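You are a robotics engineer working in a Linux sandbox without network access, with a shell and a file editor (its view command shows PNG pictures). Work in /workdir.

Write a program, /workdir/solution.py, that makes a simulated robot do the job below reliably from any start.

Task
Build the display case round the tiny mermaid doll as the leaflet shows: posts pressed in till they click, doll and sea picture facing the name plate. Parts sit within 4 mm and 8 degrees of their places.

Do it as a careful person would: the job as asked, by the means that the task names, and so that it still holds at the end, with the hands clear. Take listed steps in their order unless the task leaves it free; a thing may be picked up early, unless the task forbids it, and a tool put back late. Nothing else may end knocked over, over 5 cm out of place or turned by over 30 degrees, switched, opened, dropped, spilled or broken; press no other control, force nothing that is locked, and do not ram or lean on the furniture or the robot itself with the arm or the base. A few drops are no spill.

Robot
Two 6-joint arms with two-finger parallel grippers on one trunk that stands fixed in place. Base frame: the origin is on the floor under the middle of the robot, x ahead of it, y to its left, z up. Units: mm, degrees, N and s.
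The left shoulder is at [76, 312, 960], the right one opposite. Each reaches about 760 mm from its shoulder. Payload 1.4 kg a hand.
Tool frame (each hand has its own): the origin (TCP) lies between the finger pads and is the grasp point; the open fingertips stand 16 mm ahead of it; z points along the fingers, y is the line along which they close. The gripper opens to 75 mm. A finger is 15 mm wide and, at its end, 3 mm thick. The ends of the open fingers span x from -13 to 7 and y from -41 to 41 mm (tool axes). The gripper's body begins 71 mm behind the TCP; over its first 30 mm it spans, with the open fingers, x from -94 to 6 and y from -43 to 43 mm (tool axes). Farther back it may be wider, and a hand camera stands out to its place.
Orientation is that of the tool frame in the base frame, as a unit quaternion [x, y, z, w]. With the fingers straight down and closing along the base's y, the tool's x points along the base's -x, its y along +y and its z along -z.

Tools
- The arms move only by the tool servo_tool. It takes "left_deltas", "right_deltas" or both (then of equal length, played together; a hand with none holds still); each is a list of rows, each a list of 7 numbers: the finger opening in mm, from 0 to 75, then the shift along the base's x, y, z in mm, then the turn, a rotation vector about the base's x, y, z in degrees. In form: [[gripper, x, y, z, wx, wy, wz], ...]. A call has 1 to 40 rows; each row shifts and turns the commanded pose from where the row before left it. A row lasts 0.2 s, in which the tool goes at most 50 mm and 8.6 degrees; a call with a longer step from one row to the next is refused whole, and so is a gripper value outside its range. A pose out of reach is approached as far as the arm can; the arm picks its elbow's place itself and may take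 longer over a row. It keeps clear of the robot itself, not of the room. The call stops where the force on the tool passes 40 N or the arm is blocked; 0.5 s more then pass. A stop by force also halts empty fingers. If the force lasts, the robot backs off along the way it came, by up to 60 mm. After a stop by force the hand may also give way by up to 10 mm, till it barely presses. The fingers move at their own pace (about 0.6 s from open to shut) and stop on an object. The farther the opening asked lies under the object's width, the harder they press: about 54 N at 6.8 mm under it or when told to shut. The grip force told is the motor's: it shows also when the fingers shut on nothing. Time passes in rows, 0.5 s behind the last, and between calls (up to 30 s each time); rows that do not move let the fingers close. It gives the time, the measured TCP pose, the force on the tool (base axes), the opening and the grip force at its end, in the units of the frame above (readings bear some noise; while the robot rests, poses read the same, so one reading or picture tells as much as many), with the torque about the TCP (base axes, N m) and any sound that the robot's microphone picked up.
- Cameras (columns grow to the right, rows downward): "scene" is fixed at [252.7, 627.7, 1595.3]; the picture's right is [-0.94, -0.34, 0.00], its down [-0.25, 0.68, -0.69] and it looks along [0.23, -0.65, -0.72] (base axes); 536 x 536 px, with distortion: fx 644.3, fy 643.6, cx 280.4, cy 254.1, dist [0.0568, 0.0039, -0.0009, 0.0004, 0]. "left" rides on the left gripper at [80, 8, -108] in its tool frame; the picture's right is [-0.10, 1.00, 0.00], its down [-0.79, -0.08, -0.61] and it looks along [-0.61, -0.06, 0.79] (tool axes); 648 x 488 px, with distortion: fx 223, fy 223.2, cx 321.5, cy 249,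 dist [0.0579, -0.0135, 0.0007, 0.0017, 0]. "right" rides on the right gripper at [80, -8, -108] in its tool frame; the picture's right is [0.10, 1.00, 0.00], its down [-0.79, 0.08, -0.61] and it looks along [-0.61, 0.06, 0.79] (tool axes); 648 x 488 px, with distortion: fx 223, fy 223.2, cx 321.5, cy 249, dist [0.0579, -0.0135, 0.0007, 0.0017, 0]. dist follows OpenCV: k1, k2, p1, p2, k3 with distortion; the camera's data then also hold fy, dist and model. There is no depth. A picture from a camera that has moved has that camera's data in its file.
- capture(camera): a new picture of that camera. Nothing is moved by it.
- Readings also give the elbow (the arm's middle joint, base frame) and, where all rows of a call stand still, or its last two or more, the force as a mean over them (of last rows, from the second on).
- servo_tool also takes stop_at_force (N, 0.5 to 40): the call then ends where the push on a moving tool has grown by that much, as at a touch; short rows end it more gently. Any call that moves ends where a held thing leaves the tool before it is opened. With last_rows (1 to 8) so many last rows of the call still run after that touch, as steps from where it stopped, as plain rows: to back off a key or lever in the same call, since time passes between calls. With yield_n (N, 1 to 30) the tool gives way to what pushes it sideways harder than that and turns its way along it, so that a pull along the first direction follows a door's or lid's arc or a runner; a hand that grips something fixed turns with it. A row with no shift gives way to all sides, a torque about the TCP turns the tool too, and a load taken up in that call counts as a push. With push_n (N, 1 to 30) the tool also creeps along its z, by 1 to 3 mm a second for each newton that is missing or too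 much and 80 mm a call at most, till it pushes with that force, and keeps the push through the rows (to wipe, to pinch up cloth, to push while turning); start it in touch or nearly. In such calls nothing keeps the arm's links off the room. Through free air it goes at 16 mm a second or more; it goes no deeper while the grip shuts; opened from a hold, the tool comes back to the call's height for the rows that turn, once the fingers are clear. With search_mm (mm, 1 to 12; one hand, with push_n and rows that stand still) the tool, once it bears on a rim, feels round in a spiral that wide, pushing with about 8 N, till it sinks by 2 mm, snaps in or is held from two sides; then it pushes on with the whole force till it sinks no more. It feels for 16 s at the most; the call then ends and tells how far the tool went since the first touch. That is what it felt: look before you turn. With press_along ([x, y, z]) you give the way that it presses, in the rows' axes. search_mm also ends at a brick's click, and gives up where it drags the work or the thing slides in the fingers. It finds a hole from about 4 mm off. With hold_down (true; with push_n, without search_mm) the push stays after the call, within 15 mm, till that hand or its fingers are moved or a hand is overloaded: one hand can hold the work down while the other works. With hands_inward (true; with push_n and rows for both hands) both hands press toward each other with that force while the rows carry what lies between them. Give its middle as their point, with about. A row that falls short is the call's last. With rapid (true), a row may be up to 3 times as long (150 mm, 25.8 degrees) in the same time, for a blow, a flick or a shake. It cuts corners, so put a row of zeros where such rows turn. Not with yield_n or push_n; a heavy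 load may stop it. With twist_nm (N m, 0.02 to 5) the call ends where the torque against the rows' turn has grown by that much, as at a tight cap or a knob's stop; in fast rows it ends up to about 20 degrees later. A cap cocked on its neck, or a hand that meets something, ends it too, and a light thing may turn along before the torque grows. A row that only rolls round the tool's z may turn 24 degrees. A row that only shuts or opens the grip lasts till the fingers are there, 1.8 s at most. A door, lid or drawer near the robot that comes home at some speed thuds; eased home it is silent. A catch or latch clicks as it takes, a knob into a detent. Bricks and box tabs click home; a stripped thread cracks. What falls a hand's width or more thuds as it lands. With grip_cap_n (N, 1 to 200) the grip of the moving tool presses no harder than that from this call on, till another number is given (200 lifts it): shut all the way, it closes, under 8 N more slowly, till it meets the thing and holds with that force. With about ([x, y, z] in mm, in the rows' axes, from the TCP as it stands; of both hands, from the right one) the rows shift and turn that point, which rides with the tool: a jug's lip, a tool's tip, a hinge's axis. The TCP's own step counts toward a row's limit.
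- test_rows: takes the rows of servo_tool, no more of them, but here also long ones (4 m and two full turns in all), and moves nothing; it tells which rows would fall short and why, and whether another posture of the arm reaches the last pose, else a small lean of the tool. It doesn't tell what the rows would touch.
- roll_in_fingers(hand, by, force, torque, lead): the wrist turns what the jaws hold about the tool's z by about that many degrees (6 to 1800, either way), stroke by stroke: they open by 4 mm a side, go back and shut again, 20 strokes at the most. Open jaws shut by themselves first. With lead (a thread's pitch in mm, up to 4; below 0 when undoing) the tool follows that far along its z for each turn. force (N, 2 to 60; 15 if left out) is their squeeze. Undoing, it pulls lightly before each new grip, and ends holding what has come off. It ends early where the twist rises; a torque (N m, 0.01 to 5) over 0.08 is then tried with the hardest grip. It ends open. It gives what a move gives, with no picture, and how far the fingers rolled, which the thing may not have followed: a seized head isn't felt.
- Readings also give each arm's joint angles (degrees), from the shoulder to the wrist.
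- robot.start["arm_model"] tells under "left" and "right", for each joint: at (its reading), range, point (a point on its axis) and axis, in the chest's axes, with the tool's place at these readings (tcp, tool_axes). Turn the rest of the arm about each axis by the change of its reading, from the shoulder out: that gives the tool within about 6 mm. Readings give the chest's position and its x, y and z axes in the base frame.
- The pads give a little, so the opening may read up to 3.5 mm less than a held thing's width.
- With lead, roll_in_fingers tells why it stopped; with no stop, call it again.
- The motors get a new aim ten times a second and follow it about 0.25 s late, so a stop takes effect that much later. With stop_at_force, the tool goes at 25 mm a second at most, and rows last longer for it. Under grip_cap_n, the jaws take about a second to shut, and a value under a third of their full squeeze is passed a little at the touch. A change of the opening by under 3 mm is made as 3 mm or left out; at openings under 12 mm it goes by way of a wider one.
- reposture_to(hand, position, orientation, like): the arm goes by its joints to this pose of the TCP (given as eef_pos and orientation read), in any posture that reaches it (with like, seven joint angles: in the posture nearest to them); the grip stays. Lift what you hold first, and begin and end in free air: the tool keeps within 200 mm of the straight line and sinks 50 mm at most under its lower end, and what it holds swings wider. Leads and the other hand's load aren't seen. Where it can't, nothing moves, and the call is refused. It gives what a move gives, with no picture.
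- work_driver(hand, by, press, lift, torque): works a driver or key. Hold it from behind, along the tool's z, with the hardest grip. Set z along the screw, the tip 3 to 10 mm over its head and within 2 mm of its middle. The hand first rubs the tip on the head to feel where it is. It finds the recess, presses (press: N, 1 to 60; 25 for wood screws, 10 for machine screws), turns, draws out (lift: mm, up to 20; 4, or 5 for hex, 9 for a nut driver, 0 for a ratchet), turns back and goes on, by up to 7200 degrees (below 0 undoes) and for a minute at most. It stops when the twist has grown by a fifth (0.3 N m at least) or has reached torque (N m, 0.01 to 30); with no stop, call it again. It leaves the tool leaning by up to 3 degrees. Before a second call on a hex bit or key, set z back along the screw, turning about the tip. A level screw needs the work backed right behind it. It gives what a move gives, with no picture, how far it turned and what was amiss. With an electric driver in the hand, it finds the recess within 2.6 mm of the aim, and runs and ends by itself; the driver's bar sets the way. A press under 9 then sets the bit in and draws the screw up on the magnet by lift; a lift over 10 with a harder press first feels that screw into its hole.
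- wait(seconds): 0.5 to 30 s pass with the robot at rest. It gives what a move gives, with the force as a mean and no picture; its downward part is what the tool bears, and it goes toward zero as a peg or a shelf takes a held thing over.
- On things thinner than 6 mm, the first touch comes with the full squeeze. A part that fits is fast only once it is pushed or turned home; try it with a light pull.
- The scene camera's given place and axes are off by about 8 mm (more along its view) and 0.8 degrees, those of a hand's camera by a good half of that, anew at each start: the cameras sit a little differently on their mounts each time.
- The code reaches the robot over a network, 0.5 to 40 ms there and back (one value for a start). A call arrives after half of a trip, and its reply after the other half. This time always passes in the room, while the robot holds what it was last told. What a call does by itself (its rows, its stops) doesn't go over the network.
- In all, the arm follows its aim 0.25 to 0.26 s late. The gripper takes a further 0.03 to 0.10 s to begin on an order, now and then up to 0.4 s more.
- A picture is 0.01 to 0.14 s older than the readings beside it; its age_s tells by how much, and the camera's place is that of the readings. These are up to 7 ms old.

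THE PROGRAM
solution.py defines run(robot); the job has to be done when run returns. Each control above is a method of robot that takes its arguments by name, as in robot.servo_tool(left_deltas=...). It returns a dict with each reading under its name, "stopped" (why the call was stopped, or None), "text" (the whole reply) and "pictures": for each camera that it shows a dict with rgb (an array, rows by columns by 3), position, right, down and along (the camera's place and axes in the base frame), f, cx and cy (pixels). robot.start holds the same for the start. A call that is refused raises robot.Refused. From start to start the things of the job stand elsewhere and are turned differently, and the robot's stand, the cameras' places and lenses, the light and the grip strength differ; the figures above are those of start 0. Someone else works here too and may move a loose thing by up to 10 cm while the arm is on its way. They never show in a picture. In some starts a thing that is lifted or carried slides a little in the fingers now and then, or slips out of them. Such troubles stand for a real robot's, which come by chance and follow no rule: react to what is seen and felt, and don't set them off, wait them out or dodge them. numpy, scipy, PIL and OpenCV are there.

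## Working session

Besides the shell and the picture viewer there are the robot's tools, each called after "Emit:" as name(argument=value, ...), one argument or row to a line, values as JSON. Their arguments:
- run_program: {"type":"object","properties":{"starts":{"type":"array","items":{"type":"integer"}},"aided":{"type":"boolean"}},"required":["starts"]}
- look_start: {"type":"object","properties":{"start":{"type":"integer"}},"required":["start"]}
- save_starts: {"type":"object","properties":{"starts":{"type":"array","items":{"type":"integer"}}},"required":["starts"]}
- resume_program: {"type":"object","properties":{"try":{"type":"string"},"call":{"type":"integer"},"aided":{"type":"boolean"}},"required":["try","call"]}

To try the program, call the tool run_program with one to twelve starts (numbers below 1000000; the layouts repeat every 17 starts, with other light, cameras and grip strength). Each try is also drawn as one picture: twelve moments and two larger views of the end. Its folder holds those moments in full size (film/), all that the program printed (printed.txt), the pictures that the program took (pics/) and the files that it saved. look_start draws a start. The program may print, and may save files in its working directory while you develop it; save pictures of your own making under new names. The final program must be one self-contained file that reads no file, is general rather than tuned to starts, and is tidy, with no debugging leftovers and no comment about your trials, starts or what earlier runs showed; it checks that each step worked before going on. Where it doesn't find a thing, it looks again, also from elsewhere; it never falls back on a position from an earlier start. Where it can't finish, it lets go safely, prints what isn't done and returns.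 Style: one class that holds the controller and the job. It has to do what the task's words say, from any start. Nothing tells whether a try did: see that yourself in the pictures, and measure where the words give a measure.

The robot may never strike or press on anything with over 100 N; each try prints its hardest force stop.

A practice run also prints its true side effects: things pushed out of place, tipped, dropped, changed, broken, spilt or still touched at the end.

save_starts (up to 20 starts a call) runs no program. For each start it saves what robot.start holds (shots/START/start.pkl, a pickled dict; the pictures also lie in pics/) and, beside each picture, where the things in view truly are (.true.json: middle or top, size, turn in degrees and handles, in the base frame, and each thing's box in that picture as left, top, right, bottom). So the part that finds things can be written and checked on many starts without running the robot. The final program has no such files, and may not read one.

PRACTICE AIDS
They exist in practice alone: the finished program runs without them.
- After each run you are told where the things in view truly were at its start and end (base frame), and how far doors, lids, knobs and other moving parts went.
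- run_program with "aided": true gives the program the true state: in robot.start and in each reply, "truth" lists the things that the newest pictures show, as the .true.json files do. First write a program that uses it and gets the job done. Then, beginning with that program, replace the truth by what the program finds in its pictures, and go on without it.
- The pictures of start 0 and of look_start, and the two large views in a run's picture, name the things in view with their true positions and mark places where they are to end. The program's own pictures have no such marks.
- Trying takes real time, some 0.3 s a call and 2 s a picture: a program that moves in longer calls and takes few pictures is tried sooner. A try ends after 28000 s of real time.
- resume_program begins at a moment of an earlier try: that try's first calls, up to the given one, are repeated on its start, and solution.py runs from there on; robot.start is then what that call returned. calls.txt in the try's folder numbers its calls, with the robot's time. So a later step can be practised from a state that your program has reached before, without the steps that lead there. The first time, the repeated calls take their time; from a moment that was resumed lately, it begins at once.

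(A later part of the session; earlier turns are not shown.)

```bash
cd /workdir && cat src/a_head.py
```

```text
"""Builds the display case round the mermaid doll, in the leaflet's order.

The hand cameras track the edges of the known parts. One Kalman filter holds where the parts are
(on the table, in their holders or in a hand) and how each arm and camera differs from its readings.
Lengths are in mm, angles in degrees and poses are 4 x 4 matrices.
"""
import re
from contextlib import suppress
from itertools import product
from types import SimpleNamespace as Record

import cv2
import numpy as np
from scipy.linalg import block_diag
from scipy.ndimage import gaussian_filter1d
from scipy.spatial.distance import cdist
from scipy.spatial.transform import Rotation

UP = np.array([0.0, 0.0, 1.0])
TABLE = 730.0
LEVEL = np.array([1, 1, 0, 0, 0, 1])  # the parts of a shift and turn that stay in the table's plane

# The arm's six moving joints: limits, half the width of their friction band, and the band's middle.
JOINT_LOW = np.array([-148.0, -88, 21, -88, 2, -118])
JOINT_HIGH = np.array([173.0, 118, 175, 88, 178, 118])
FRICTION = np.array([0.3, 1.3, 0.85, 0.85, 0.72, 0.55])
DROOP = np.array([0.0, 0.1, 0.1, 0.1, 0.0, 0.0])
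BACKLASH = np.array([0.15, 0.04, 0.0, 0.0, 0.0, 0.04])
STIFFNESS = np.array([1.4, 1.4, 1.4, 0.175, 0.175, 0.175])  # N m for a degree
LEVER = np.array([8.0, 6.0, 5.0, 4.0, 4.0, 2.5])  # about how far the hand goes for a degree
UPPER_ARM, FOREARM, WRIST, HAND = 264.0, np.array([-60.0, 0, 245]), 73.95, np.array([44.0, 0, 166.35])

# Boxes round the robot's own trunk: the beam, the shoulders on it and the mast.
TRUNK = np.array([[(-110, -400, 0), (160, 400, 860)], [(-110, -400, 860), (120, 400, 990)], [(-75, -35, 990), (0, 35, 1700)]])

# Layout of an arm's errors in the filter, with their usual sizes.
OFFSET, MOUNT, SAG, RISE, PLAY = slice(0, 6), slice(6, 12), slice(12, 15), 15, slice(16, 22)
PLAY_SPREAD = np.array([0.1, 0.06, 0.08, 0.08, 0.11, 0.06])
ARM_SPREAD = np.diag(np.r_[0.4, 0.55, 0.55, 2.8, 1.6, 2.8, 4, 4, 5, [0.4] * 3, 0.04, 0.15, 0.3, 4, PLAY_SPREAD])
ARM_SPREAD[[0, 1, 2], [4, 3, 3]] = 0.65, 1.0, -0.85  # the offsets go together, so that they turn the tool more than they shift it
USUAL_SAG = np.array([0.04, 0.3, 0.85])

# A finger's outline as its hand's camera sees it (tool axes; y is counted from the pad).
FINGER = np.array([[6.9, 21.2, -45.4], [6.6, 7.5, -12.0], [6.4, 2.7, 15.65],
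                   [5.2, 0.4, 16.4], [-6.3, -0.3, 13.7], [-47.2, 2.1, -31.9]])

# The kit. A thing's origin is in the middle of its underside and its front looks along its -y.
PLINTH_TOP, HOLE_PITCH, RECESS_DEPTH = 22.0, 50.0, 6.0
POST_LENGTH, TENON, LID_RIM = 126.0, 11.0, 6.0
PANE_WIDTH, PANE_HEIGHT, SLOTS = 91.0, 113.0, (-67.5, -22.5, 22.5, 67.5)
CASE_TOP = PLINTH_TOP + POST_LENGTH - TENON

# The doll above its foot, as ellipsoids: colour, middle, radii and rotation vector.
DOLL = [
    ("skin", 0, 0.6, 84.2, 9.5, 9.9, 12.9, 0, 0, 0),
    ("hair", 0, 3.4, 86.6, 11.4, 10.6, 11.3, 0, 0, 0),
    ("hair", 0, 7.1, 72.6, 11.1, 5.6, 15.8, 0, 0, 0),
    ("pink", 0, 0.1, 58.7, 8.3, 8.5, 15.9, 0, 0, 0),
    ("skin", 11.8, -1, 62, 2.8, 2.8, 7.9, -13, -26, 3),
    ("skin", 9.4, -7, 53.8, 8.3, 2.8, 2.8, 1, -19, 41),
    ("teal", 0, -0.2, 45.5, 10.5, 10.3, 12.5, 0, 0, 0),
    ("teal", 0, -1.7, 38.5, 10.3, 10.2, 17.9, 2, 0, 0),
    ("purple", 6.9, -2, 18.4, 8.1, 4.9, 3.9, -83, 21, 19),
]

# Colours as log brightness, red over blue and green over both, each less the table's: usual values and spreads.
COLOURS = {
    "walnut": ((-1.1, 0.2, -0.05), (0.45, 0.28, 0.07)),
    "bright": ((0.0, -0.1, 0.0), (0.5, 0.8, 0.3)),
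    "beech": ((-0.25, -0.02, 0.05), (0.2, 0.2, 0.03)),
    "gold": ((-0.7, 0.55, 0.19), (0.55, 0.28, 0.09)),
    "velvet": ((-1.0, -0.95, -0.17), (0.35, 0.25, 0.09)),
    "blue": ((-0.6, -1.0, 0.04), (0.4, 0.42, 0.13)),
    "not blue": ((0.0, 0.0, 0.0), (2.0, 0.45, 0.3)),
    "sea": ((-0.55, -1.2, 0.1), (0.4, 0.35, 0.08)),
    "plain": ((-0.7, -0.66, -0.09), (0.45, 0.2, 0.06)),
    "teal": ((-0.65, -1.0, 0.21), (0.45, 0.42, 0.14)),
    "pink": ((-0.4, -0.02, -0.2), (0.45, 0.16, 0.07)),
    "hair": ((0.0, -0.39, -0.09), (0.5, 0.12, 0.05)),
    "skin": ((-0.2, -0.02, -0.045), (0.45, 0.14, 0.04)),
    "purple": ((-0.65, -0.4, -0.38), (0.45, 0.28, 0.17)),
}


# ---------------------------------------------------------------- geometry

def frame(turn=np.eye(3), place=(0, 0, 0)):
    pose = np.eye(4)
    pose[:3, :3], pose[:3, 3] = turn, place
    return pose


def shift(x=0.0, y=0.0, z=0.0):
    return frame(place=(x, y, z))


def spin(x=0.0, y=0.0, z=0.0):
    return frame(cv2.Rodrigues(np.radians([x, y, z]))[0])


def hinge(axis, angles):
    """Turns about one axis, for an array of angles."""
    poses = np.zeros(np.shape(angles) + (4, 4))
    i, j = (axis + 1) % 3, (axis + 2) % 3
    poses[..., axis, axis] = poses[..., 3, 3] = 1
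    poses[..., i, i] = poses[..., j, j] = np.cos(np.radians(angles))
    poses[..., j, i] = np.sin(np.radians(angles))
    poses[..., i, j] = -poses[..., j, i]
    return poses


def twist(step):
    """The pose that is shifted by step[:3] and turned by the rotation vector step[3:]."""
    return frame(cv2.Rodrigues(np.radians(step[3:6]))[0], step[:3])


def untwist(pose):
    return np.r_[pose[:3, 3], Rotation.from_matrix(pose[:3, :3]).as_rotvec(degrees=True)]


def inv(pose):
    return frame(pose[:3, :3].T, -pose[:3, :3].T @ pose[:3, 3])


def adjoint(pose):
    """Maps a small twist of a frame in its own axes to the same motion in the axes that its pose is given in."""
    turn = pose[:3, :3]
    return np.block([[turn, np.radians(np.cross(pose[:3, 3], turn.T).T)], [0 * turn, turn]])


def carry(pose, points):
    return np.asarray(points, float) @ pose[:3, :3].T + pose[:3, 3]


def carry_by_each(poses, points):
    return points @ poses[:, :3, :3].transpose(0, 2, 1) + poses[:, None, :3, 3]


def gap(start, end):
    """Shift and turn from one pose to another, in the axes that both are given in."""
    return untwist(frame(end[:3, :3] @ start[:3, :3].T, end[:3, 3] - start[:3, 3]))


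def stepped(pose, step):
    """The pose after a shift and a turn about its own origin, in the axes that it is given in."""
    return frame(twist(step)[:3, :3] @ pose[:3, :3], pose[:3, 3] + step[:3])


def close(pose, other):
    """Whether two poses are within a centimetre and a few degrees of each other."""
    return norm(gap(pose, other) * (1, 1, 1, 2, 2, 2)) < 12


def raised(poses, heights):
    poses = poses.copy()
    poses[..., 2, 3] += heights
    return poses


def heading(pose):
    return np.degrees(np.arctan2(pose[..., 1, 0], pose[..., 0, 0]))


def wrap(angle, period=360):
    return (angle + period / 2) % period - period / 2


def norm(vectors):
    return np.linalg.norm(vectors, axis=-1)


def grid(*axes):
    return np.stack(np.meshgrid(*axes, indexing="ij"), -1).reshape(-1, len(axes))


def span(reach, step):
    return np.arange(-int(reach / step), int(reach / step) + 1) * float(step)


def hand_pose(place, azimuth, lean):
    """Fingers leaning from straight down toward the azimuth, closing level, the camera trailing."""
    return shift(*place) @ spin(z=azimuth) @ spin(y=180 - lean)


# ---------------------------------------------------------------- kinematics (side: left -1, right 1)

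def chain(side, joints):
    """The tool's pose and the places of shoulder, elbow and the two wrist joints (for one posture or many)."""
    angles = np.transpose(joints)
    pose = shift(60, -300 * side, 960) @ hinge(2, side * angles[0]) @ shift(20)
    places = [pose[..., :3, 3]]
    for angle, link in zip(angles[1:4], ((0, 0, UPPER_ARM), FOREARM, (0, 0, WRIST))):
        pose = pose @ hinge(1, angle) @ shift(*link)
        places.append(pose[..., :3, 3])
    return pose @ hinge(0, side * (angles[4] - 90)) @ hinge(2, side * angles[5]) @ shift(*HAND), np.array(places)


def solve(side, pose):
    """Joint angles for a tool pose (or many). Beyond reach only the elbow goes on, to below its limit."""
    x, y, z = np.moveaxis((pose @ np.r_[-HAND, 1])[..., :3] - [60, -300 * side, 960], -1, 0)
    azimuth = np.degrees(np.arctan2(y, x))
    local = hinge(2, -azimuth) @ pose
    pitch = np.arctan2(local[..., 0, 2], local[..., 2, 2])
    pitch = pitch + 2 * np.pi * (pitch < -np.pi / 2)
    yaw = np.degrees(np.arcsin(np.clip(-local[..., 1, 2], -1, 1)))
    roll = heading(hinge(0, -yaw) @ hinge(1, -np.degrees(pitch)) @ local)
    out, rise = np.hypot(x, y) - 20 - WRIST * np.sin(pitch), z - WRIST * np.cos(pitch)
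    forearm, straight = norm(FOREARM), np.arctan2(-FOREARM[0], FOREARM[2])
    cosine = (out ** 2 + rise ** 2 - UPPER_ARM ** 2 - forearm ** 2) / (2 * UPPER_ARM * forearm)
    elbow = straight + np.arccos(np.clip(cosine, -1, 1)) - np.sqrt(2 * np.maximum(cosine - 1, 0))
    bend = np.maximum(elbow, np.radians(JOINT_LOW[2])) - straight
    shoulder = np.arctan2(out, rise) - np.arctan2(forearm * np.sin(bend), UPPER_ARM + forearm * np.cos(bend))
    pitches = np.degrees([shoulder, elbow, pitch - shoulder - straight - bend])
    return np.stack([side * azimuth, *pitches, side * yaw + 90, side * roll], -1)


def joint_room(joints):
    """Degrees to the nearest joint limit; the stretched elbow, where the arm moves unevenly, counts as nearer than it is."""
    return np.minimum((joints - JOINT_LOW) * [1, 1, 0.4, 1, 1, 1], JOINT_HIGH - joints).min(-1)


def between(start, end, pace):
    """Postures on a straight line in joint space, about so many mm apart, the start left out."""
    count = int(norm((end - start) * LEVER) / pace) + 1
    return np.linspace(start, end, count + 1)[1:]


def bending(side, joints):
    """How the links' weight loads the joints (N m), in one column for each kind of joint."""
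    pose, (shoulder, elbow, pitch, wrist) = chain(side, joints)
    level = spin(z=side * joints[0])[:3, 1]
    masses = [(0.9, (shoulder + elbow) / 2), (1.0, (elbow + pitch) / 2), (0.4, (pitch + wrist) / 2),
              (1.0, wrist + pose[:3, :3] @ [10, 0, 60])]
    axes = [level, level, level, side * np.cross(level, wrist - pitch) / WRIST]
    loads = np.zeros((6, 3))
    for j, (place, axis, kind) in enumerate(zip((shoulder, elbow, pitch, wrist), axes, (0, 0, 1, 2))):
        moment = sum(mass * (middle - place) for mass, middle in masses[j:])
        loads[j + 1, kind] = -9.81e-3 * np.cross(moment, UP) @ axis
    return loads


def jacobian(side, joints, spot=np.eye(4)):
    """Shift and turn of a frame on the tool for a degree of each joint."""
    pose = chain(side, joints)[0] @ spot
    return np.array([gap(pose, moved @ spot) for moved in chain(side, joints + 0.01 * np.eye(6))[0]]).T / 0.01


def yielding(ways, force):
    """How far the soft joints give under a force (a vector) at the frame which the Jacobian is for."""
    return np.degrees(force @ ways[:3]) / 1000 / STIFFNESS


# ---------------------------------------------------------------- shapes

def edge(start, end, face_a, face_b, spacing=4.0, dark=(0, 0, 0)):
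    """Points on an edge. Each row: place, direction, the normals of its two faces, the way to its darker side."""
    start, end = np.asarray(start, float), np.asarray(end, float)
    length = norm(end - start)
    along = (end - start) / length
    inset = min(1.5, length / 4)
    places = start + np.linspace(inset, length - inset, max(2, int(length / spacing)))[:, None] * along
    return np.c_[places, np.tile(np.r_[along, face_a, face_b, dark], (len(places), 1))]


def sides(half_x, half_y):
    """For each side of a rectangle: its normal, its direction and its two ends."""
    half = np.array([half_x, half_y, 0])
    for out, along in (((1, 0, 0), (0, 1, 0)), ((0, 1, 0), (-1, 0, 0)), ((-1, 0, 0), (0, -1, 0)), ((0, -1, 0), (1, 0, 0))):
        out, along = np.array(out, float), np.array(along, float)
        yield out, along, (out - along) * half, (out + along) * half


def box_edges(half_x, half_y, low, high, top=True, bottom=True, spacing=4.0):
    edges = []
    for out, along, a, b in sides(half_x, half_y):
        edges.append(edge(b + low * UP, b + high * UP, out, along, spacing))
        if top:
            edges.append(edge(a + high * UP, b + high * UP, out, UP, spacing))
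        if bottom:
            edges.append(edge(a + low * UP, b + low * UP, out, out, spacing))
    return edges


def ring(radius, height, upright=False):
    """A round edge that shows from above or, if it is the foot of an upright wall, from outside."""
    angle = np.arange(28) * 2 * np.pi / 28
    out = np.c_[np.cos(angle), np.sin(angle), 0 * angle]
    face = out if upright else 0 * out + UP
    return np.c_[radius * out + height * UP, np.cross(UP, out), face, face, 0 * out]


def box_balls(low, high):
    """Balls (place and radius) that about fill a box."""
    radius = (high - low).min() / 2
    counts = np.ceil((high - low - 2 * radius) / max(1.5 * radius, 9)).astype(int) + 1
    places = grid(*[np.linspace(a + radius, b - radius, count) for a, b, count in zip(low, high, counts)])
    return np.c_[places, np.full(len(places), radius)]


def shape(edges, *boxes, clear=False, lumps=None):
    """Edges to track, and boxes (half x, half y, low, high) that take up room and, unless clear, hide things."""
    boxes = [(np.array([-x, -y, low], float), np.array([x, y, high], float)) for x, y, low, high in boxes]
    return Record(edges=np.vstack(edges), clear=clear, lumps=lumps, boxes=boxes,
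                  balls=np.vstack([box_balls(*box) for box in boxes] or [[]]))


def hand_balls(opening):
    """Balls in the tool frame that about fill fingers, body, wrist and camera."""
    balls = [(x, y, -92, 22) for x in (-72, -44, -16) for y in (-24, 0, 24)]
    balls += [(x, y, -77, 6) for x in (-88, 0) for y in range(-36, 37, 12)]
    balls += [(-44, 0, z, 42) for z in (-120, -166)] + [(x, 0, -124, 11) for x in (15, 30, 45, 60)] + [(82, 0, -119, 24)]
    for z in (14.5, 9, 2, -6, -15, -26, -39, -55):
        radius = np.interp(z, (-70, -45, -12, 16), (14, 10.6, 3.8, 1.5))
        back = np.interp(z, (-70, -32, 16), (-88, -48, -8))
        for x in np.linspace(7 - radius, back + radius, int((7 - back) / max(2 * radius, 5)) + 1):
            balls += [(x, way * (opening / 2 + radius), z, radius) for way in (-1, 1)]
    balls += [(6, way * (opening / 2 + 1), z, 1) for z in range(-70, -10, 9) for way in (-1, 1)]
    return np.array(balls)


def box_distance(points, low, high):
    outside = np.maximum(low - points, points - high)
    return norm(np.maximum(outside, 0)) + np.minimum(outside.max(-1), 0)


def plinth_shape():
    edges = box_edges(67.9, 67.9, 0, PLINTH_TOP) + [ring(17.75, PLINTH_TOP)]
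    for _, _, _, corner in sides(HOLE_PITCH, HOLE_PITCH):
        middle = corner + PLINTH_TOP * UP
        edges += [edge(middle + a, middle + b, UP, UP, 2.5, -out) for out, _, a, b in sides(5.3, 5.3)]
    return shape(edges, (68, 68, 0, PLINTH_TOP))


def rack_shape():
    slots = [edge(a + middle, b + middle, UP, UP, 5, -out) for middle in grid((0,), SLOTS, (19.8,)) for out, _, a, b in sides(47, 2.05) if out[1]]
    return shape(box_edges(53.1, 84.1, 0, 19.8) + slots, (53, 84, 0, 20))
< truncated lines 337-420 >
...s, normals=(0, 0, 0)):
    """Points that show a colour, if they have a normal only toward that side."""
    points = np.asarray(points, float).reshape(-1, 3)
    return Record(colour=colour, points=points, normals=np.broadcast_to(normals, points.shape).astype(float))


def border(half_x, half_y, height):
    return np.vstack([np.linspace(a, b, 4, endpoint=False) for _, _, a, b in sides(half_x, half_y)]) + height * UP


def doll_probes():
    lumps, ways = SHAPES["doll"].lumps, Rotation.random(40, random_state=1).apply(UP)
    groups = [probes("teal", (0, -1, 38))]
    for colour in ("teal", "pink", "hair", "skin", "purple"):
        own = lumps.colours == colour
        points = (lumps.middles[own, None] + 0.9 * ways @ lumps.axes[own].transpose(0, 2, 1)).reshape(-1, 3)
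        normals = (ways @ np.linalg.inv(lumps.axes[own])).reshape(-1, 3)
        depths = norm(np.einsum("kij,nkj->nki", np.linalg.inv(lumps.axes), points[:, None] - lumps.middles))
        bare = (depths.min(1) > 0.89) & (depths[:, ~own].min(1) > 1) & ((colour != "skin") | (points[:, 2] < 86))
        groups.append(probes(colour, points[bare], (normals / norm(normals)[:, None])[bare]))
    return groups


# What tells each kind by its colours; the first point is the one that a search starts from.
PROBES = {
    "plinth": [probes("velvet", grid((0, -9, 9), (0, -9, 9), (17,))), probes("walnut", np.r_[border(61, 61, 22), border(30, 30, 22)]),
               probes("bright", border(81, 81, 10))],
    "lid": [probes("gold", grid((0, -4, 4), (0,), (32,))), probes("walnut", np.r_[border(59, 59, 14), border(35, 35, 14)]),
            probes("bright", border(77, 77, 7))],
    "block": [probes("bright", border(38, 47, 9))],
    "rack": [probes("beech", np.r_[[(0, 0, 20)], border(47, 78, 20)])],
    "post": [probes("walnut", np.r_[[(0, 0, 68)], grid((-7, 7), (-7, 7), (18, 68, 121))])],
    "pane": [],
    "backdrop": [probes("blue", grid((0, -20, 20, -39, 39), (0,), (95, 80, 107))),
                 probes("not blue", np.r_[grid((-54, 54), (0,), (65, 85, 105)), grid((-30, 0, 30), (0,), (125,))])],
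    "doll": doll_probes(),
}

# What tells the front of a thing that otherwise looks the same after these turns.
FRONTS = {
    "plinth": ((0, 90, 180, 270), [probes("gold", grid(span(24, 6), (-68.5,), (9, 13)), (0, -1, 0))]),
    "backdrop": ((0, 180), [probes(colour, grid(span(30, 15), (1.5 * way,), (85, 100)), (0, way, 0))
                            for colour, way in (("sea", -1), ("plain", 1))]),
}


# Where the hands look from, one after the other, till all is found: side, place, azimuth and lean.
OUTLOOKS = [(1, (330, -170, 1040), 10, 18), (-1, (330, 380, 1040), -25, 18), (1, (330, 40, 1040), 15, 18),
            (-1, (330, 190, 1040), -10, 18), (1, (330, -330, 1060), 25, 22), (-1, (300, 520, 1060), -20, 22),
            (1, (430, -120, 1060), 0, 30), (-1, (430, 280, 1060), 0, 30), (1, (260, -100, 1000), 10, 35),
            (-1, (240, 300, 1000), 10, 35), (1, (460, -300, 1020), 75, 30), (-1, (440, 500, 1020), -75, 30)]


def handling(top, depths, azimuths, best_lean, offsets=(0,), **facts):
    """Grips on a part, with their depths under its top and how much each is liked, and further facts about handling it."""
    depth, azimuth, lean, x = grid(depths, azimuths, np.arange(-50, 81, 5), offsets).T
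    grips = hinge(2, azimuth) @ hinge(1, 180 - lean)
    grips[:, 0, 3], grips[:, 2, 3] = x, top - depth
    likings = -abs(lean - best_lean) / 8 - abs(abs(x) - offsets[0]) / 8 - abs(depth - depths[0]) / 12
    return Record(grips=grips, depths=depth, likings=likings, **facts)


# opening: of the fingers beside it; widths: read while it is held; entry: the height over its place at which it first
# touches; turns: those that leave it looking the same; play: the usual shifts and turns from its place as it sits;
# slack: the shift, rise, tilt and turn up to which it counts as seated. The rack is held by its first pane.
HANDLING = {
    "post": handling(POST_LENGTH, (18,), (0, 90, 180, 270), 25, opening=34, widths=(14, 21), weight=0.3, entry=TENON,
                     turns=(0, 90, 180, 270), play=(0.25, 0.25, 0.2, 0.4, 0.4, 1.2), slack=(3, 3, 4, 6)),
    "pane": handling(PANE_HEIGHT, (15, 8, 22, 30, 38, 45), (0, 180), 30, (0, 8, -8, 16, -16, 22, -22), opening=20, widths=(0.7, 5), weight=0.3,
                     entry=CASE_TOP - PLINTH_TOP, turns=(0, 180), play=(0.5, 0.25, 0.1, 0.5, 0.1, 0.2), slack=(3.2, 3, 3, 4)),
    "doll": handling(97, (12,), np.arange(0, 360, 15), 20, opening=44, widths=(9, 32), weight=0.3, entry=RECESS_DEPTH,
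                     turns=(0,), play=(0.5, 0.5, 0.3, 0.3, 0.3, 3), slack=(2.5, 2.5, 4, 5)),
    "lid": handling(39, (8,), np.arange(0, 360, 15), 25, opening=44, widths=(12, 28), weight=1.6, entry=LID_RIM,
                    turns=(0, 90, 180, 270), play=(1.5, 1.5, 0.3, 0.2, 0.2, 1), slack=(3.2, 1.8, 1.5, 4)),
    "rack": handling(PANE_HEIGHT, (68, 56, 44), (0, 180), 30, (32, -32, 0), opening=20, widths=(0.7, 5), entry=20, turns=(0,)),
}
HANDLING["backdrop"] = Record(**{**vars(HANDLING["pane"]), "turns": (0,)})

# The leaflet's steps: the kind of part, and its place on the plinth.
STEPS = [
    ("left back post", "post", shift(-HOLE_PITCH, HOLE_PITCH, PLINTH_TOP - TENON)),
    ("right back post", "post", shift(HOLE_PITCH, HOLE_PITCH, PLINTH_TOP - TENON)),
    ("sea backdrop", "backdrop", shift(0, HOLE_PITCH, PLINTH_TOP)),
    ("doll", "doll", shift(0, 0, PLINTH_TOP - RECESS_DEPTH)),
    ("left front post", "post", shift(-HOLE_PITCH, -HOLE_PITCH, PLINTH_TOP - TENON)),
    ("right front post", "post", shift(HOLE_PITCH, -HOLE_PITCH, PLINTH_TOP - TENON)),
    ("left pane", "pane", shift(-HOLE_PITCH, 0, PLINTH_TOP) @ spin(z=90)),
    ("right pane", "pane", shift(HOLE_PITCH, 0, PLINTH_TOP) @ spin(z=90)),
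    ("front pane", "pane", shift(0, -HOLE_PITCH, PLINTH_TOP)),
    ("lid", "lid", shift(0, 0, CASE_TOP - LID_RIM)),
]


# ---------------------------------------------------------------- pictures

def picture(data):
    """A camera's picture with its lens, its reported pose and a copy in which dark and light edges weigh alike."""
    u, _, v = np.linalg.svd(np.array([data["right"], data["down"], data["along"]]).T)
    rgb = np.asarray(data["rgb"])
    return Record(rgb=rgb, told=frame(u @ v, data["position"]), size=np.array(rgb.shape[1::-1]),
                  focal=np.array([data["f"], data.get("fy", data["f"])]), middle=np.array([data["cx"], data["cy"]]),
                  dist=np.array(data.get("dist", np.zeros(5)), float), masked=np.zeros(rgb.shape[:2], np.uint8), maps={},
                  claimed=np.zeros(rgb.shape[:2], np.uint8),
                  soft=cv2.GaussianBlur(16 * np.sqrt(rgb.astype(np.float32) + 4), (0, 0), 0.5))


def project(pic, points):
    """Pixels of points that are given in the camera's axes."""
    depth = np.maximum(points[..., 2], 1e-3)
    x, y = np.clip(points[..., 0] / depth, -1.9, 1.9), np.clip(points[..., 1] / depth, -1.5, 1.5)
    k1, k2, p1, p2, k3 = pic.dist
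    r = x * x + y * y
    gain = 1 + r * (k1 + r * (k2 + r * k3))
    return np.stack([x * gain + 2 * p1 * x * y + p2 * (r + 2 * x * x),
                     y * gain + p1 * (r + 2 * y * y) + 2 * p2 * x * y], -1) * pic.focal + pic.middle


def in_view(pic, points):
    """Which points (camera axes) fall in the picture and not on the robot's own hand."""
    pixels = project(pic, points)
    inside = (points[..., 2] > 20) & (pixels > 3).all(-1) & (pixels < pic.size - 4).all(-1)
    cell = np.clip(pixels.round().astype(int), 0, pic.size - 1)
    return inside & (pic.masked[cell[..., 1], cell[..., 0]] == 0)


def blot(mask, pic, points):
    """Marks in a mask what the hull of points (camera axes) covers."""
    if (points[:, 2] > 5).any():
        cv2.fillConvexPoly(mask, cv2.convexHull(project(pic, points).round().astype(np.int32)), 1)


def sample(image, pixels):
    """The image's values between its pixels."""
    flat = pixels.reshape(-1, 2).astype(np.float32)
    grid = np.resize(flat, (len(flat) // 1000 + 1, 1000, 2))
    values = cv2.remap(image, grid[..., 0], grid[..., 1], cv2.INTER_CUBIC, borderMode=cv2.BORDER_REPLICATE)
    return values.reshape(-1, *image.shape[2:])[:len(flat)].reshape(pixels.shape[:-1] + image.shape[2:])


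def behind(eye, points, boxes, pad):
    """Which points lie behind one of the boxes as seen from the eye (all in the boxes' axes)."""
    rays = points - eye
    rays[np.abs(rays) < 1e-9] = 1e-9
    hidden = np.zeros(len(points), bool)
    for low, high in boxes:
        a, b = (low - pad - eye) / rays, (high + pad - eye) / rays
        enter, leave = np.minimum(a, b).max(1), np.maximum(a, b).min(1)
        hidden |= (enter < leave) & (enter < 1) & (leave > 0)
    return hidden


def edge_peaks(pic, pose, edges, reach, tinted=False):
    """Looks across edge points, so many pixels either way and in half pixels.

    Gives how they move across with a twist of the thing, and the places and strengths of the picture's edges.
    """
    pixels = project(pic, carry(pose, edges[:, :3]))
    along = project(pic, carry(pose, edges[:, :3] + edges[:, 3:6])) - pixels
    along /= norm(along)[:, None] + 1e-9
    across = along[:, ::-1] * [1, -1]
    dark = ((project(pic, carry(pose, edges[:, :3] + edges[:, 12:15])) - pixels) * across).sum(1).round(3)
    slope = ((project(pic, carry_by_each(pose @ NUDGES, edges[:, :3])) - pixels) * across).sum(2).T / 0.01
    steps = span(reach + 1, 0.5)
    line = pixels[:, None] + steps[:, None] * across[:, None]
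    profile = sum(sample(pic.soft, line + k * along[:, None]) for k in (-1, 0, 1)) / 3
    rise = profile[:, 2:] - profile[:, :-2]
    strength = norm(rise)
    if tinted:  # the pane draws the colour behind it toward a pale teal
        teal = profile[..., 1] - profile[..., 0]
        toward = (teal[:, 2:] - teal[:, :-2]) * np.sign(dark[:, None] * (22 - teal[:, 1:-1]))
        strength = np.clip(3.5 * toward, 0, 1.3 * strength)
    a, b, c = strength[:, :-2], strength[:, 1:-1], strength[:, 2:]
    peak = (b >= a) & (b > c) & (tinted | (rise.sum(2)[:, 1:-1] * dark[:, None] <= 0))
    return slope, steps[2:-2] + peak * 0.25 * (a - c) / np.minimum(a - 2 * b + c, -1e-6), peak * b


def trust(strengths):
    return np.clip((strengths - 3) / 8, 0, 1)


def best_alignment(ways, places, strengths, random):
    """The mix of ways (columns, of unit spread) that brings most points onto edges, sought from many starts."""
    rows, middle = np.arange(len(ways)), places.shape[1] // 2

    def read(table, mixes):
        return table[rows, np.clip((2 * mixes @ ways.T + middle + 0.5).astype(int), 0, 2 * middle)]

    def ranked(mixes, density):
        merit = read(np.minimum(density, 1), mixes).sum(1) - 2 * (mixes ** 2).sum(1)
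        return mixes[np.argsort(-merit)]

    mixes = random.normal(size=(1200, ways.shape[1])) * random.uniform(0.4, 1.6, (1200, 1))
    for blur, count in ((2, 40), (1.2, 24), (0.7, 12)):
        density, moment = (5 * blur * gaussian_filter1d(trust(strengths) * each, 2 * blur, mode="constant") for each in (1, places))
        mixes = np.r_[ranked(mixes, density - 0.4 * gaussian_filter1d(density, 10))[:count], 0 * mixes[:1]]
        for _ in range(3):
            weighted = ways.T * read(density / (density + 0.3), mixes)[:, None] / (2 * blur) ** 2
            pull = weighted @ read(moment / (density + 1e-6), mixes)[..., None]
            mixes = np.linalg.solve(weighted @ ways + np.eye(ways.shape[1]), pull)[..., 0]
    return ranked(mixes, density)[0]


def edge_score(pic, poses, edges):
    """For each of several poses (thing in camera axes), the mean contrast (0 to 1) across the edges that face the camera."""
    points = carry_by_each(poses, edges[:, :3])
    pixels = project(pic, points)
    along = project(pic, carry_by_each(poses, edges[:, :3] + edges[:, 3:6])) - pixels
    across = along[..., ::-1] * [1, -1] / (norm(along)[..., None] + 1e-9)
    contrast = norm(sample(pic.soft, pixels + 1.2 * across) - sample(pic.soft, pixels - 1.2 * across))
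    facing = np.maximum(turned_to(poses, points, edges[:, 6:9]), turned_to(poses, points, edges[:, 9:12])) >= 0
    return (np.minimum(contrast / 25, 1) * in_view(pic, points) * facing).sum(1) / (facing.sum(1) + 1)


def turned_to(poses, points, normals):
    """The cosine between normals (in the thing's axes) and the way from their points (in its axes) to the camera."""
    return -(normals @ poses[:, :3, :3].transpose(0, 2, 1) * points).sum(-1) / norm(points)


def likeness(pic, colour, points):
    """How much the picture looks like a colour (0 to 1) at points in the camera's axes."""
    if not pic.maps:
        logs = np.log(pic.rgb.astype(np.float32) + 6)
        tones = logs @ np.array([[1 / 3, 1, -0.5], [1 / 3, 0, 1], [1 / 3, -1, -0.5]], np.float32)
        bare = tones[pic.masked == 0]
        table = np.r_[bare[(bare[:, 1] > 0.33) & (bare[:, 0] > np.median(bare[:, 0]))], [(4.87, 0.46, 0.01)] * 3000]
        pic.maps["tones"] = cv2.GaussianBlur(tones, (0, 0), 0.6) - np.median(table, 0)
    if colour not in pic.maps:
        usual, spread = COLOURS[colour]
        pic.maps[colour] = 1 / (1 + (((pic.maps["tones"] - usual) / spread) ** 2).sum(2) ** 2 / 4)
    cell = np.clip(project(pic, points).round().astype(int), 0, pic.size - 1)
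    spoken_for = pic.claimed[cell[..., 1], cell[..., 0]] * (colour == "walnut")
    return pic.maps[colour][cell[..., 1], cell[..., 0]] * (1 - 0.65 * spoken_for)


def colour_score(pic, poses, groups):
    """For each of several poses (thing in camera axes), how well all groups of probes show their colours (0 to 1)."""
    score = np.ones(len(poses))
    for group in groups:
        points = carry_by_each(poses, group.points)
        weight = np.where(group.normals.any(1), np.clip(turned_to(poses, points, group.normals) - 0.2, 0, 1), 1)
        values = np.where(in_view(pic, points), likeness(pic, group.colour, points), 0.25)
        score *= ((weight * values).sum(1) + 0.15) / (weight.sum(1) + 0.3)
    return score ** (1 / len(groups))


def twists(steps):
    poses = np.tile(np.eye(4), (len(steps), 1, 1))
    poses[:, :3, :3], poses[:, :3, 3] = Rotation.from_rotvec(steps[:, 3:], degrees=True).as_matrix(), steps[:, :3]
    return poses


NUDGES = twists(0.01 * np.eye(6))


def hunt(score, poses, about, spread, random, rounds=(1, 0.7, 0.4, 0.2)):
    """Poses, the best scoring first. Round by round, the best are varied along and about a frame in the thing."""
    for shrink in rounds:
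        best = poses[np.argsort(-score(poses))[:40]]
        steps = random.normal(size=(len(best) * 20, 6)) * spread * shrink
        poses = np.r_[best, np.repeat(best, 20, 0) @ about @ twists(steps) @ inv(about)]
    return poses[np.argsort(-score(poses))]


def edges_in(pose, edges):
    """A thing's edges in the axes that its pose is given in."""
    return np.c_[carry(pose, edges[:, :3]), (edges[:, 3:].reshape(-1, 3) @ pose[:3, :3].T).reshape(-1, 12)]
```

```bash
cd /workdir && sed -n 335,422p src/a_head.py; cat src/b_track.py
```

```text
    slots = [edge(a + middle, b + middle, UP, UP, 5, -out) for middle in grid((0,), SLOTS, (19.8,)) for out, _, a, b in sides(47, 2.05) if out[1]]
    return shape(box_edges(53.1, 84.1, 0, 19.8) + slots, (53, 84, 0, 20))


def post_shape():
    edges = box_edges(9, 9, TENON, POST_LENGTH - 4, top=False, bottom=False, spacing=5)
    for out, along, a, b in sides(9, 9):
        for way in (along, -along):
            lip = 9 * out + 1.95 * way
            edges.append(edge(lip + TENON * UP, lip + (POST_LENGTH - 6) * UP, out, out, 6, -way))
            edges.append(edge(lip + TENON * UP, 9 * (out + way) + TENON * UP, out, out, 2))
    for out, along, a, b in sides(4.8, 4.8):
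        edges += [edge(b + UP, b + TENON * UP, out, along, 2.5), edge(a + 0.2 * UP, b + 0.2 * UP, out, out, 2)]
    return shape(edges, (4.8, 4.8, 0.2, TENON), (9, 9, TENON, POST_LENGTH))


def pane_shape(clear):
    """A clear pane shows only as an outline that is tinted on its inner side."""
    edges = box_edges(PANE_WIDTH / 2 - 0.1, 1.5, 0, PANE_HEIGHT - 0.1, bottom=not clear, spacing=2.5 if clear else 4)
    if clear:
        edges = np.vstack(edges + [edge(a, b, out, -UP, 2.5) for out, _, a, b in sides(PANE_WIDTH / 2 - 0.1, 1.5)])
        edges[:, 12:15] = -edges[:, 6:9] - edges[:, 9:12]
    return shape(edges, (PANE_WIDTH / 2, 1.5, 0, PANE_HEIGHT), clear=clear)


def doll_shape():
    """A round foot and ellipsoids (lumps), of which those off the middle come in pairs."""
    rows = [(colour, np.multiply(row, (1, 1, 1, 1, 1, 1, 1, 1, 1) if way > 0 else (-1, 1, 1, 1, 1, 1, 1, -1, -1)))
            for colour, *row in DOLL for way in ((1, -1) if row[0] else (1,))]
    lumps = Record(colours=np.array([colour for colour, _ in rows]), middles=np.array([row[:3] for _, row in rows]),
                   axes=np.array([spin(*row[6:])[:3, :3] * row[3:6] for _, row in rows]))
    return shape([ring(17, 12.5), ring(17, 1.9, upright=True)], (15.5, 15.5, 0, 14), (15, 12, 14, 72), (11, 12, 72, 97), lumps=lumps)


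def lump_depths(lumps, eye, points):
    """Where the ray to each point enters each lump, as a share of the way to the point (infinite if it misses)."""
    back = np.linalg.inv(lumps.axes)
    start, rays = np.einsum("kij,kj->ki", back, eye - lumps.middles), np.einsum("kij,nj->nki", back, points - eye)
    a, b, c = (rays ** 2).sum(2), (rays * start).sum(2), (start ** 2).sum(1) - 1
    return np.where(b * b > a * c * (1 + 1e-6), (-b - np.sqrt(np.abs(b * b - a * c))) / a, np.inf)


def outline(lumps, eye, edges):
    """The edges that the lumps don't hide from the eye, and the lumps' own outlines against other colours."""
    rows = [edges[lump_depths(lumps, eye, edges[:, :3]).min(1) > 1]]
    for colour, middle, axes in zip(lumps.colours, lumps.middles, lumps.axes):
        toward = np.linalg.solve(axes, eye - middle)
        angle = np.linspace(0, 2 * np.pi, int(np.sort(norm(axes.T))[1:].sum()) + 4, endpoint=False)[:, None]
        _, first, second = np.linalg.svd(toward[None])[2]
        round_ = np.cos(angle) * first + np.sin(angle) * second
        places = middle + (toward / (toward @ toward) + np.sqrt(1 - 1 / (toward @ toward)) * round_) @ axes.T
        along = np.cross(toward, round_) @ axes.T
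        depths = lump_depths(lumps, eye, places)
        seen = (depths.min(1) > 1) & np.isinf(depths[:, lumps.colours == colour]).all(1)
        rows.append(np.c_[places, along / norm(along)[:, None], np.zeros((len(places), 9))][seen])
    return np.vstack(rows)


def finger_shape(opening):
    edges = []
    for way in (-1, 1):
        line = (FINGER + [0, opening / 2, 0]) * [1, way, 1]
        edges += [edge(a, b, (0.6, 0, -0.8), (0.6, 0, -0.8), 3) for a, b in zip(line, line[1:])]
    return shape(edges)


SHAPES = {
    "plinth": plinth_shape(),
    "block": shape(box_edges(35.8, 44.9, 0, 17.5), (36, 45, 0, 18)),
    "rack": rack_shape(),
    "lid": shape(box_edges(65.85, 65.85, 0.5, 13.9), (66, 66, 0, 14), (11, 11, 14, 39)),
    "doll": doll_shape(),
    "post": post_shape(),
    "pane": pane_shape(True),
    "backdrop": pane_shape(False),
}


# The things that stand on the table, and the parts in the holders: name, kind, holder and pose.
KIT = ("plinth", "doll", "lid", "rack", "block")
HELD = [(f"post {k}", "post", "block", shift(x, y, 6.5)) for k, (x, y) in enumerate(grid((-22, 22), (-28, 28)))]
HELD += [(f"pane {k}", "pane", "rack", shift(0, y, 4.8)) for k, y in enumerate(SLOTS[:3])]
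HELD += [("backdrop", "backdrop", "rack", shift(0, SLOTS[3], 4.8))]


def probes(colour, points, normals=(0, 0, 0)):
    """Points that show a colour, if they have a normal only toward that side."""
    points = np.asarray(points, float).reshape(-1, 3)
class CaseBuilder:
    """The controller and the job."""

    def __init__(self, robot):
        self.robot = robot
        self.reading = robot.start
        self.cov = np.zeros((0, 0))
        self.clicked = False
        self.rack_home = np.eye(4)
        self.next_outlook = 0
        self.random = np.random.default_rng(1)
        self.arms = [self.new_arm("left", -1), self.new_arm("right", 1)]
        self.kit = {name: self.new_thing(name, name) for name in KIT}
        for name, kind, holder, pose in HELD:
            self.kit[name] = self.put(self.new_thing(name, kind), self.kit[holder], pose, HANDLING[kind].play)
        self.plinth = self.kit["plinth"]

    # ------------------------------------------------------------ what is known

    def new_slot(self, spread):
        """Makes room in the filter for quantities whose errors are the given matrix times errors of unit size."""
        self.cov = block_diag(self.cov, spread @ spread.T)
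        return np.arange(len(self.cov) - len(spread), len(self.cov))

    def new_arm(self, name, side):
        arm = Record(name=name, side=side, slot=self.new_slot(ARM_SPREAD), errors=np.zeros(len(ARM_SPREAD)),
                     trail=np.zeros(6), opening=75.0, held=None, is_arm=True, missing=False, adrift=False)
        arm.errors[SAG] = USUAL_SAG
        self.read_arm(arm)
        arm.aim, arm.aside = arm.told, hand_pose((260, -520 * side, 1030), -45 * side, 20)
        arm.mount = inv(arm.told) @ picture(self.reading["pictures"][name]).told
        return arm

    def read_arm(self, arm):
        arm.joints = np.delete(self.reading[arm.name + "_joint angles"], 2)
        arm.loads = bending(arm.side, arm.joints)
        arm.told = frame(Rotation.from_quat(self.reading[arm.name + "_orientation"]).as_matrix(),
                         self.reading[arm.name + "_eef_pos"])
        arm.width = self.reading[arm.name + "_opening"]
        arm.force = np.array(self.reading[arm.name + "_force"])

    def other(self, arm):
        return self.arms[arm is self.arms[0]]

    def new_thing(self, name, kind):
        return Record(name=name, kind=kind, shape=SHAPES[kind], slot=self.new_slot(np.zeros((6, 6))), parent=None, pose=np.eye(4),
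                      is_arm=False, missing=True, built=False, misses=0, tally=np.zeros((2, 2)), front_known=kind not in FRONTS)

    def put(self, thing, parent, pose, spread, about=np.eye(4), like=None):
        """Notes that a thing is at a pose in its parent (None: the room). It may share the error of a thing in that parent."""
        mapping = np.eye(len(self.cov))
        mapping[thing.slot] = adjoint(inv(self.where(parent) @ pose)) @ (self.ways(like or parent) - self.ways(parent))
        thing.parent, thing.pose, thing.missing = parent, pose, False
        self.cov = mapping @ self.cov @ mapping.T
        self.loosen(thing, spread, about)
        return thing

    def root(self, thing):
        """What stands on the table, or the arm, that carries a thing."""
        return thing if thing.is_arm or thing.parent is None else self.root(thing.parent)

    def contents(self, holder):
        return [thing for thing in self.kit.values() if thing.parent is holder]

    def known(self):
        return [thing for thing in self.kit.values() if not self.root(thing).missing]

    def doubt(self, item, spread, about=np.eye(4)):
        """The covariance of a thing's moving by so much along and round the axes of a frame in it, or of an arm's joints."""
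        cov, ways = np.zeros_like(self.cov), adjoint(about)
        cov[np.ix_(item.slot[:6], item.slot[:6])] = ways @ np.diag(np.square(spread) + 1e-6) @ ways.T
        return cov

    def loosen(self, thing, spread, about=np.eye(4)):
        self.cov = self.cov + self.doubt(thing, spread, about)

    def mishap(self, thing):
        """The covariance of what may happen to a thing unnoticed: a push, a slide in the fingers or a tilt in its slot."""
        if thing.parent is None:
            return self.doubt(thing, (5, 5, 0, 0, 0, 10 if thing.shape.lumps else 4))
        if thing.parent.is_arm:
            return self.doubt(thing, (3, 0.5, 4, 3, 6, 4) if thing.kind in KIT else (4, 0.2, 4, 0.3, 6, 0.5), inv(thing.pose))
        if thing.parent.kind == "rack":
            return self.doubt(thing, (0, 0, 0, 2.5, 0, 0), shift(z=7))
        return self.doubt(thing, (1.5, 1.5, 3, 2.5, 2, 3)) * (thing.parent is self.plinth and not thing.built)

    def posture(self, arm, errors=None):
        """The arm's true joint angles."""
        errors = arm.errors if errors is None else errors
        return arm.joints + arm.trail + errors[OFFSET] + arm.loads @ errors[SAG] + errors[PLAY]

    def where(self, item, change=None):
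        """The true pose of a thing or of an arm's tool, optionally after a change of the filter's state."""
        if item is None:
            return np.eye(4)
        if item.is_arm:
            errors = item.errors if change is None else item.errors + change[item.slot]
            return shift(z=errors[RISE]) @ chain(item.side, self.posture(item, errors))[0]
        pose = self.where(item.parent, change) @ item.pose
        return pose if change is None else pose @ twist(change[item.slot])

    def lens(self, arm, change=None):
        """The camera's true pose in the tool frame."""
        return arm.mount @ twist((arm.errors if change is None else arm.errors + change[arm.slot])[MOUNT])

    def camera(self, arm, change=None):
        return self.where(arm, change) @ self.lens(arm, change)

    def ways(self, item):
        """How a thing, or an arm's tool, moves in the room with each quantity of the filter."""
        if item is None:
            return np.zeros((6, len(self.cov)))
        if item.is_arm:
            ways, joints = self.ways(None), adjoint(shift(*self.where(item)[:3, 3])) @ jacobian(item.side, self.posture(item))
            ways[:, item.slot] = np.c_[joints, np.zeros((6, 6)), joints @ item.loads, np.eye(6)[2], joints]
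            return ways
        ways = self.ways(item.parent)
        ways[:, item.slot] = adjoint(self.where(item))
        return ways

    def camera_ways(self, arm):
        ways = self.ways(arm)
        ways[:, arm.slot[MOUNT]] = adjoint(self.camera(arm))
        return ways

    def accept(self, change, cov):
        self.cov = (cov + cov.T) / 2
        for arm in self.arms:
            arm.errors = arm.errors + change[arm.slot]
        for thing in self.kit.values():
            thing.pose = thing.pose @ twist(change[thing.slot])

    # ------------------------------------------------------------ tracking

    def snap(self, arm):
        """A picture from a hand's camera, with that hand masked."""
        pic = picture(self.robot.capture(camera=arm.name)["pictures"][arm.name])
        pic.arm, pic.joints, pic.loads = arm, arm.joints, arm.loads
        arm.view = Record(**{**vars(pic), "rgb": None, "soft": None, "maps": None})
        self.mask_hand(pic)
        return pic

    def mask_hand(self, pic):
        back = inv(self.lens(pic.arm))
        body = [(x, y, z) for x in (-94, 12) for y in (-62, 0, 62) for z in (-66, -110)]
        finger = np.r_[FINGER, [[7, 30, -70], [-90, 30, -70], [-90, 0, -70], [7, 0, -70]]]
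        pic.masked[:] = 0
        for points in [body] + [(finger + [0, pic.arm.width / 2, 0]) * [1, way, 1] for way in (-1, 1)]:
            blot(pic.masked, pic, carry(back, points))
        pic.masked[int(project(pic, carry(back, (12, 0, -90)))[1]):] = 1
        pic.masked[:] = cv2.dilate(pic.masked, np.ones((7, 7), np.uint8))

    def hand_boxes(self, arm):
        """Boxes in the tool frame that enclose fingers, body, wrist and camera."""
        boxes = [((-96, -48, -105), (10, 48, -68)), ((-90, -40, -290), (0, 40, -100)), ((0, -22, -135), (98, 22, -92))]
        for back, thick, low, high in ((-15, 6, 2, 17), (-33, 10, -16, 2), (-58, 19, -40, -16), (-88, 30, -70, -40)):
            near, far = arm.width / 2, arm.width / 2 + thick
            boxes += [((back, near, low), (8, far, high)), ((back, -far, low), (8, -near, high))]
        return [(np.array(low, float), np.array(high, float)) for low, high in boxes]

    def unhidden(self, pic, camera, points, poses, own=None, through_panes=True):
        """Which points of the room the camera has in view."""
        seen = in_view(pic, carry(inv(camera), points))
        screens = [(poses[t.name], t.shape.boxes, -0.4 if t is own else 0.2 if own and (t is own.parent or t.parent is own) else 1.0)
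                   for t in self.known() if not ((t.shape.clear and through_panes) or (t is own and t.shape.lumps))]
        screens.append((poses["other hand"], self.hand_boxes(self.other(pic.arm)), 2.0))
        for pose, boxes, pad in screens + [(np.eye(4), TRUNK[:1], 3.0)]:
            back = inv(pose)
            seen[seen] = ~behind(carry(back, camera[:3, 3]), carry(back, points[seen]), boxes, pad)
        return seen

    def poses(self, pic):
        return {**{thing.name: self.where(thing) for thing in self.known()}, "other hand": self.where(self.other(pic.arm))}

    def targets(self, pic, things):
        """For each of the things that shows in the picture: its edges in view and how its pose there follows the state."""
        camera, camera_ways, poses, targets = self.camera(pic.arm), self.camera_ways(pic.arm), self.poses(pic), []
        for thing in things:
            edges, back = thing.shape.edges, inv(poses[thing.name])
            eye = carry(back, camera[:3, 3])
            sight = eye - edges[:, :3]
            cosines = np.array([(sight * edges[:, k:k + 3]).sum(1) for k in (6, 9)]) / norm(sight)
            facing = cosines.prod(0) < 0 if thing.shape.clear else cosines.max(0) > 0.03
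            edges = edges[facing & (norm(sight) < 650)]
            if thing.shape.lumps:
                edges = outline(thing.shape.lumps, eye, edges)
            edges = edges[self.unhidden(pic, camera, carry(poses[thing.name], edges[:, :3]), poses, thing)]
            if len(edges) >= 12:
                targets.append(Record(thing=thing, edges=edges, tinted=thing.shape.clear, ways=adjoint(back) @ (self.ways(thing) - camera_ways),
                                      pose_of=lambda change, thing=thing: inv(self.camera(pic.arm, change)) @ self.where(thing, change)))
        return targets

    def scout(self, pic, targets, cov):
        """A first change of state that brings the targets' edges onto the picture's, from as far as the covariance allows."""
        unchanged = np.zeros(len(cov))
        values, vectors = np.linalg.eigh(cov)
        root = vectors * np.sqrt(np.maximum(values, 0))
        every = 1 + sum(len(target.edges) for target in targets) // 500
        look = lambda reach: [edge_peaks(pic, target.pose_of(unchanged), target.edges[::every], reach, target.tinted) for target in targets]
        ways = np.vstack([slope @ target.ways for target, (slope, _, _) in zip(targets, look(0))]) @ root
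        spread = np.percentile(norm(ways), 90)
        if spread < 0.6:
            return unchanged
        values, vectors = np.linalg.eigh(ways.T @ ways / len(ways))
        vectors = vectors[:, values > 0.01]
        _, places, strengths = map(np.vstack, zip(*look(min(3 * spread + 3, 30))))
        return root @ vectors @ best_alignment(ways @ vectors, places, strengths, self.random)

    def fit(self, pic, targets, prior, start=None):
        """Fits the state to the targets' edges. Gives its change, its covariance and the share of edge points in place."""
        change = self.scout(pic, targets, prior) if start is None else start
        owners = np.repeat(range(len(targets)), [len(target.edges) for target in targets])
        for reach in (2.5, 1.5):
            found = [edge_peaks(pic, target.pose_of(change), target.edges, reach, target.tinted) for target in targets]
            slopes, places, strengths = map(np.vstack, zip(*found))
            slopes = np.vstack([slopes[owners == k] @ target.ways for k, target in enumerate(targets)])
            best = np.arange(len(slopes)), (np.sqrt(strengths) * np.exp(-0.5 * (places / (0.8 * reach)) ** 2)).argmax(1)
            miss, weight = places[best] + slopes @ change, trust(strengths[best])
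            for scale in np.array([1, 0.6, 0.4, 0.4]) * reach:
                weighted = slopes.T * (weight / (1 + ((miss - slopes @ change) / scale) ** 2) ** 2)
                cov = np.linalg.solve(np.eye(len(prior)) + prior @ (weighted @ slopes), prior)
                change = cov @ (weighted @ miss)
        matched = (np.abs(miss - slopes @ change) < 0.8) * np.minimum(2 * weight, 1)
        return Record(change=change, cov=cov, prior=prior, share=matched.mean(),
                      shares=np.bincount(owners, matched) / np.bincount(owners))

    def fit_or_doubt(self, pic, targets, doubt):
        """Fits the state; where that goes badly, and clearly better with a further doubt, it gives the latter fit."""
        plain = self.fit(pic, targets, self.cov)
        if plain.share > 0.78 or not doubt.any():
            return plain
        loose = self.fit(pic, targets, self.cov + doubt)
        needed = plain.share + 0.05 + 10 / sum(len(target.edges) for target in targets)
        return loose if loose.share > max(needed, 0.55) else plain

    def calibrate_camera(self, pic):
        """Finds where the camera sits from the outline of its own fingers."""
        arm, edges = pic.arm, finger_shape(pic.arm.width).edges
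        pic.masked[:] = 0
        steps = grid(span(13, 1), span(13, 1), span(16, 2))
        arm.errors[MOUNT][:3] = steps[edge_score(pic, twists(np.c_[-steps, 0 * steps]) @ inv(arm.mount), edges[::2]).argmax()]
        fingers = Record(edges=edges, tinted=False, pose_of=lambda change: inv(self.lens(arm, change)),
                         ways=adjoint(inv(self.where(arm))) @ (self.ways(arm) - self.camera_ways(arm)))
        fit = self.fit(pic, [fingers], self.cov, np.zeros(len(self.cov)))
        if fit.share > 0.6:
            self.accept(fit.change, fit.cov)

    def track(self, pic, things=None):
        """Updates the state from a picture: from all that matches well together, then from each other thing by itself.

        Tallies in each thing the edge points that showed to this camera and those that matched.
        """
        things, side = things or self.known(), int(pic.arm.side > 0)
        for thing in things:
            thing.tally[side] = 0
        targets = self.targets(pic, things)
        if not targets:
            return
        doubts = [self.mishap(root) / 4 for root in self.known() if root.parent is None and root.name in [self.root(t.thing).name for t in targets]]
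        fit = self.fit_or_doubt(pic, targets, self.doubt(pic.arm, [0.35] * 6) + sum(doubts))
        good = [target for target, share in zip(targets, fit.shares) if share > 0.7]
        rest = [target.thing for target, share in zip(targets, fit.shares) if share <= 0.7]
        for target, share in zip(targets, fit.shares):
            target.thing.tally[side] = len(target.edges) * np.array([1, share])
        if good:
            fit = self.fit(pic, good, fit.prior, fit.change) if rest else fit
            self.accept(fit.change, fit.cov)
        for thing in rest:
            for target in self.targets(pic, [thing]):
                fit = self.fit_or_doubt(pic, [target], self.mishap(thing))
                thing.tally[side] = len(target.edges) * np.array([1, fit.share])
                if fit.share > 0.55:
                    self.accept(fit.change, fit.cov)

    def match(self, thing, unseen=0.0, arm=None):
        """What share of the edges of a thing and its opaque contents lay in place in an arm's last picture, or in the better of both."""
        tally = thing.tally + sum(member.tally for member in self.contents(thing) if not member.shape.clear)
        tally = tally[[int(arm.side > 0)]] if arm else tally
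        return max((matched / shown for shown, matched in tally if shown >= max(25, tally.max() / 4)), default=unseen)
```

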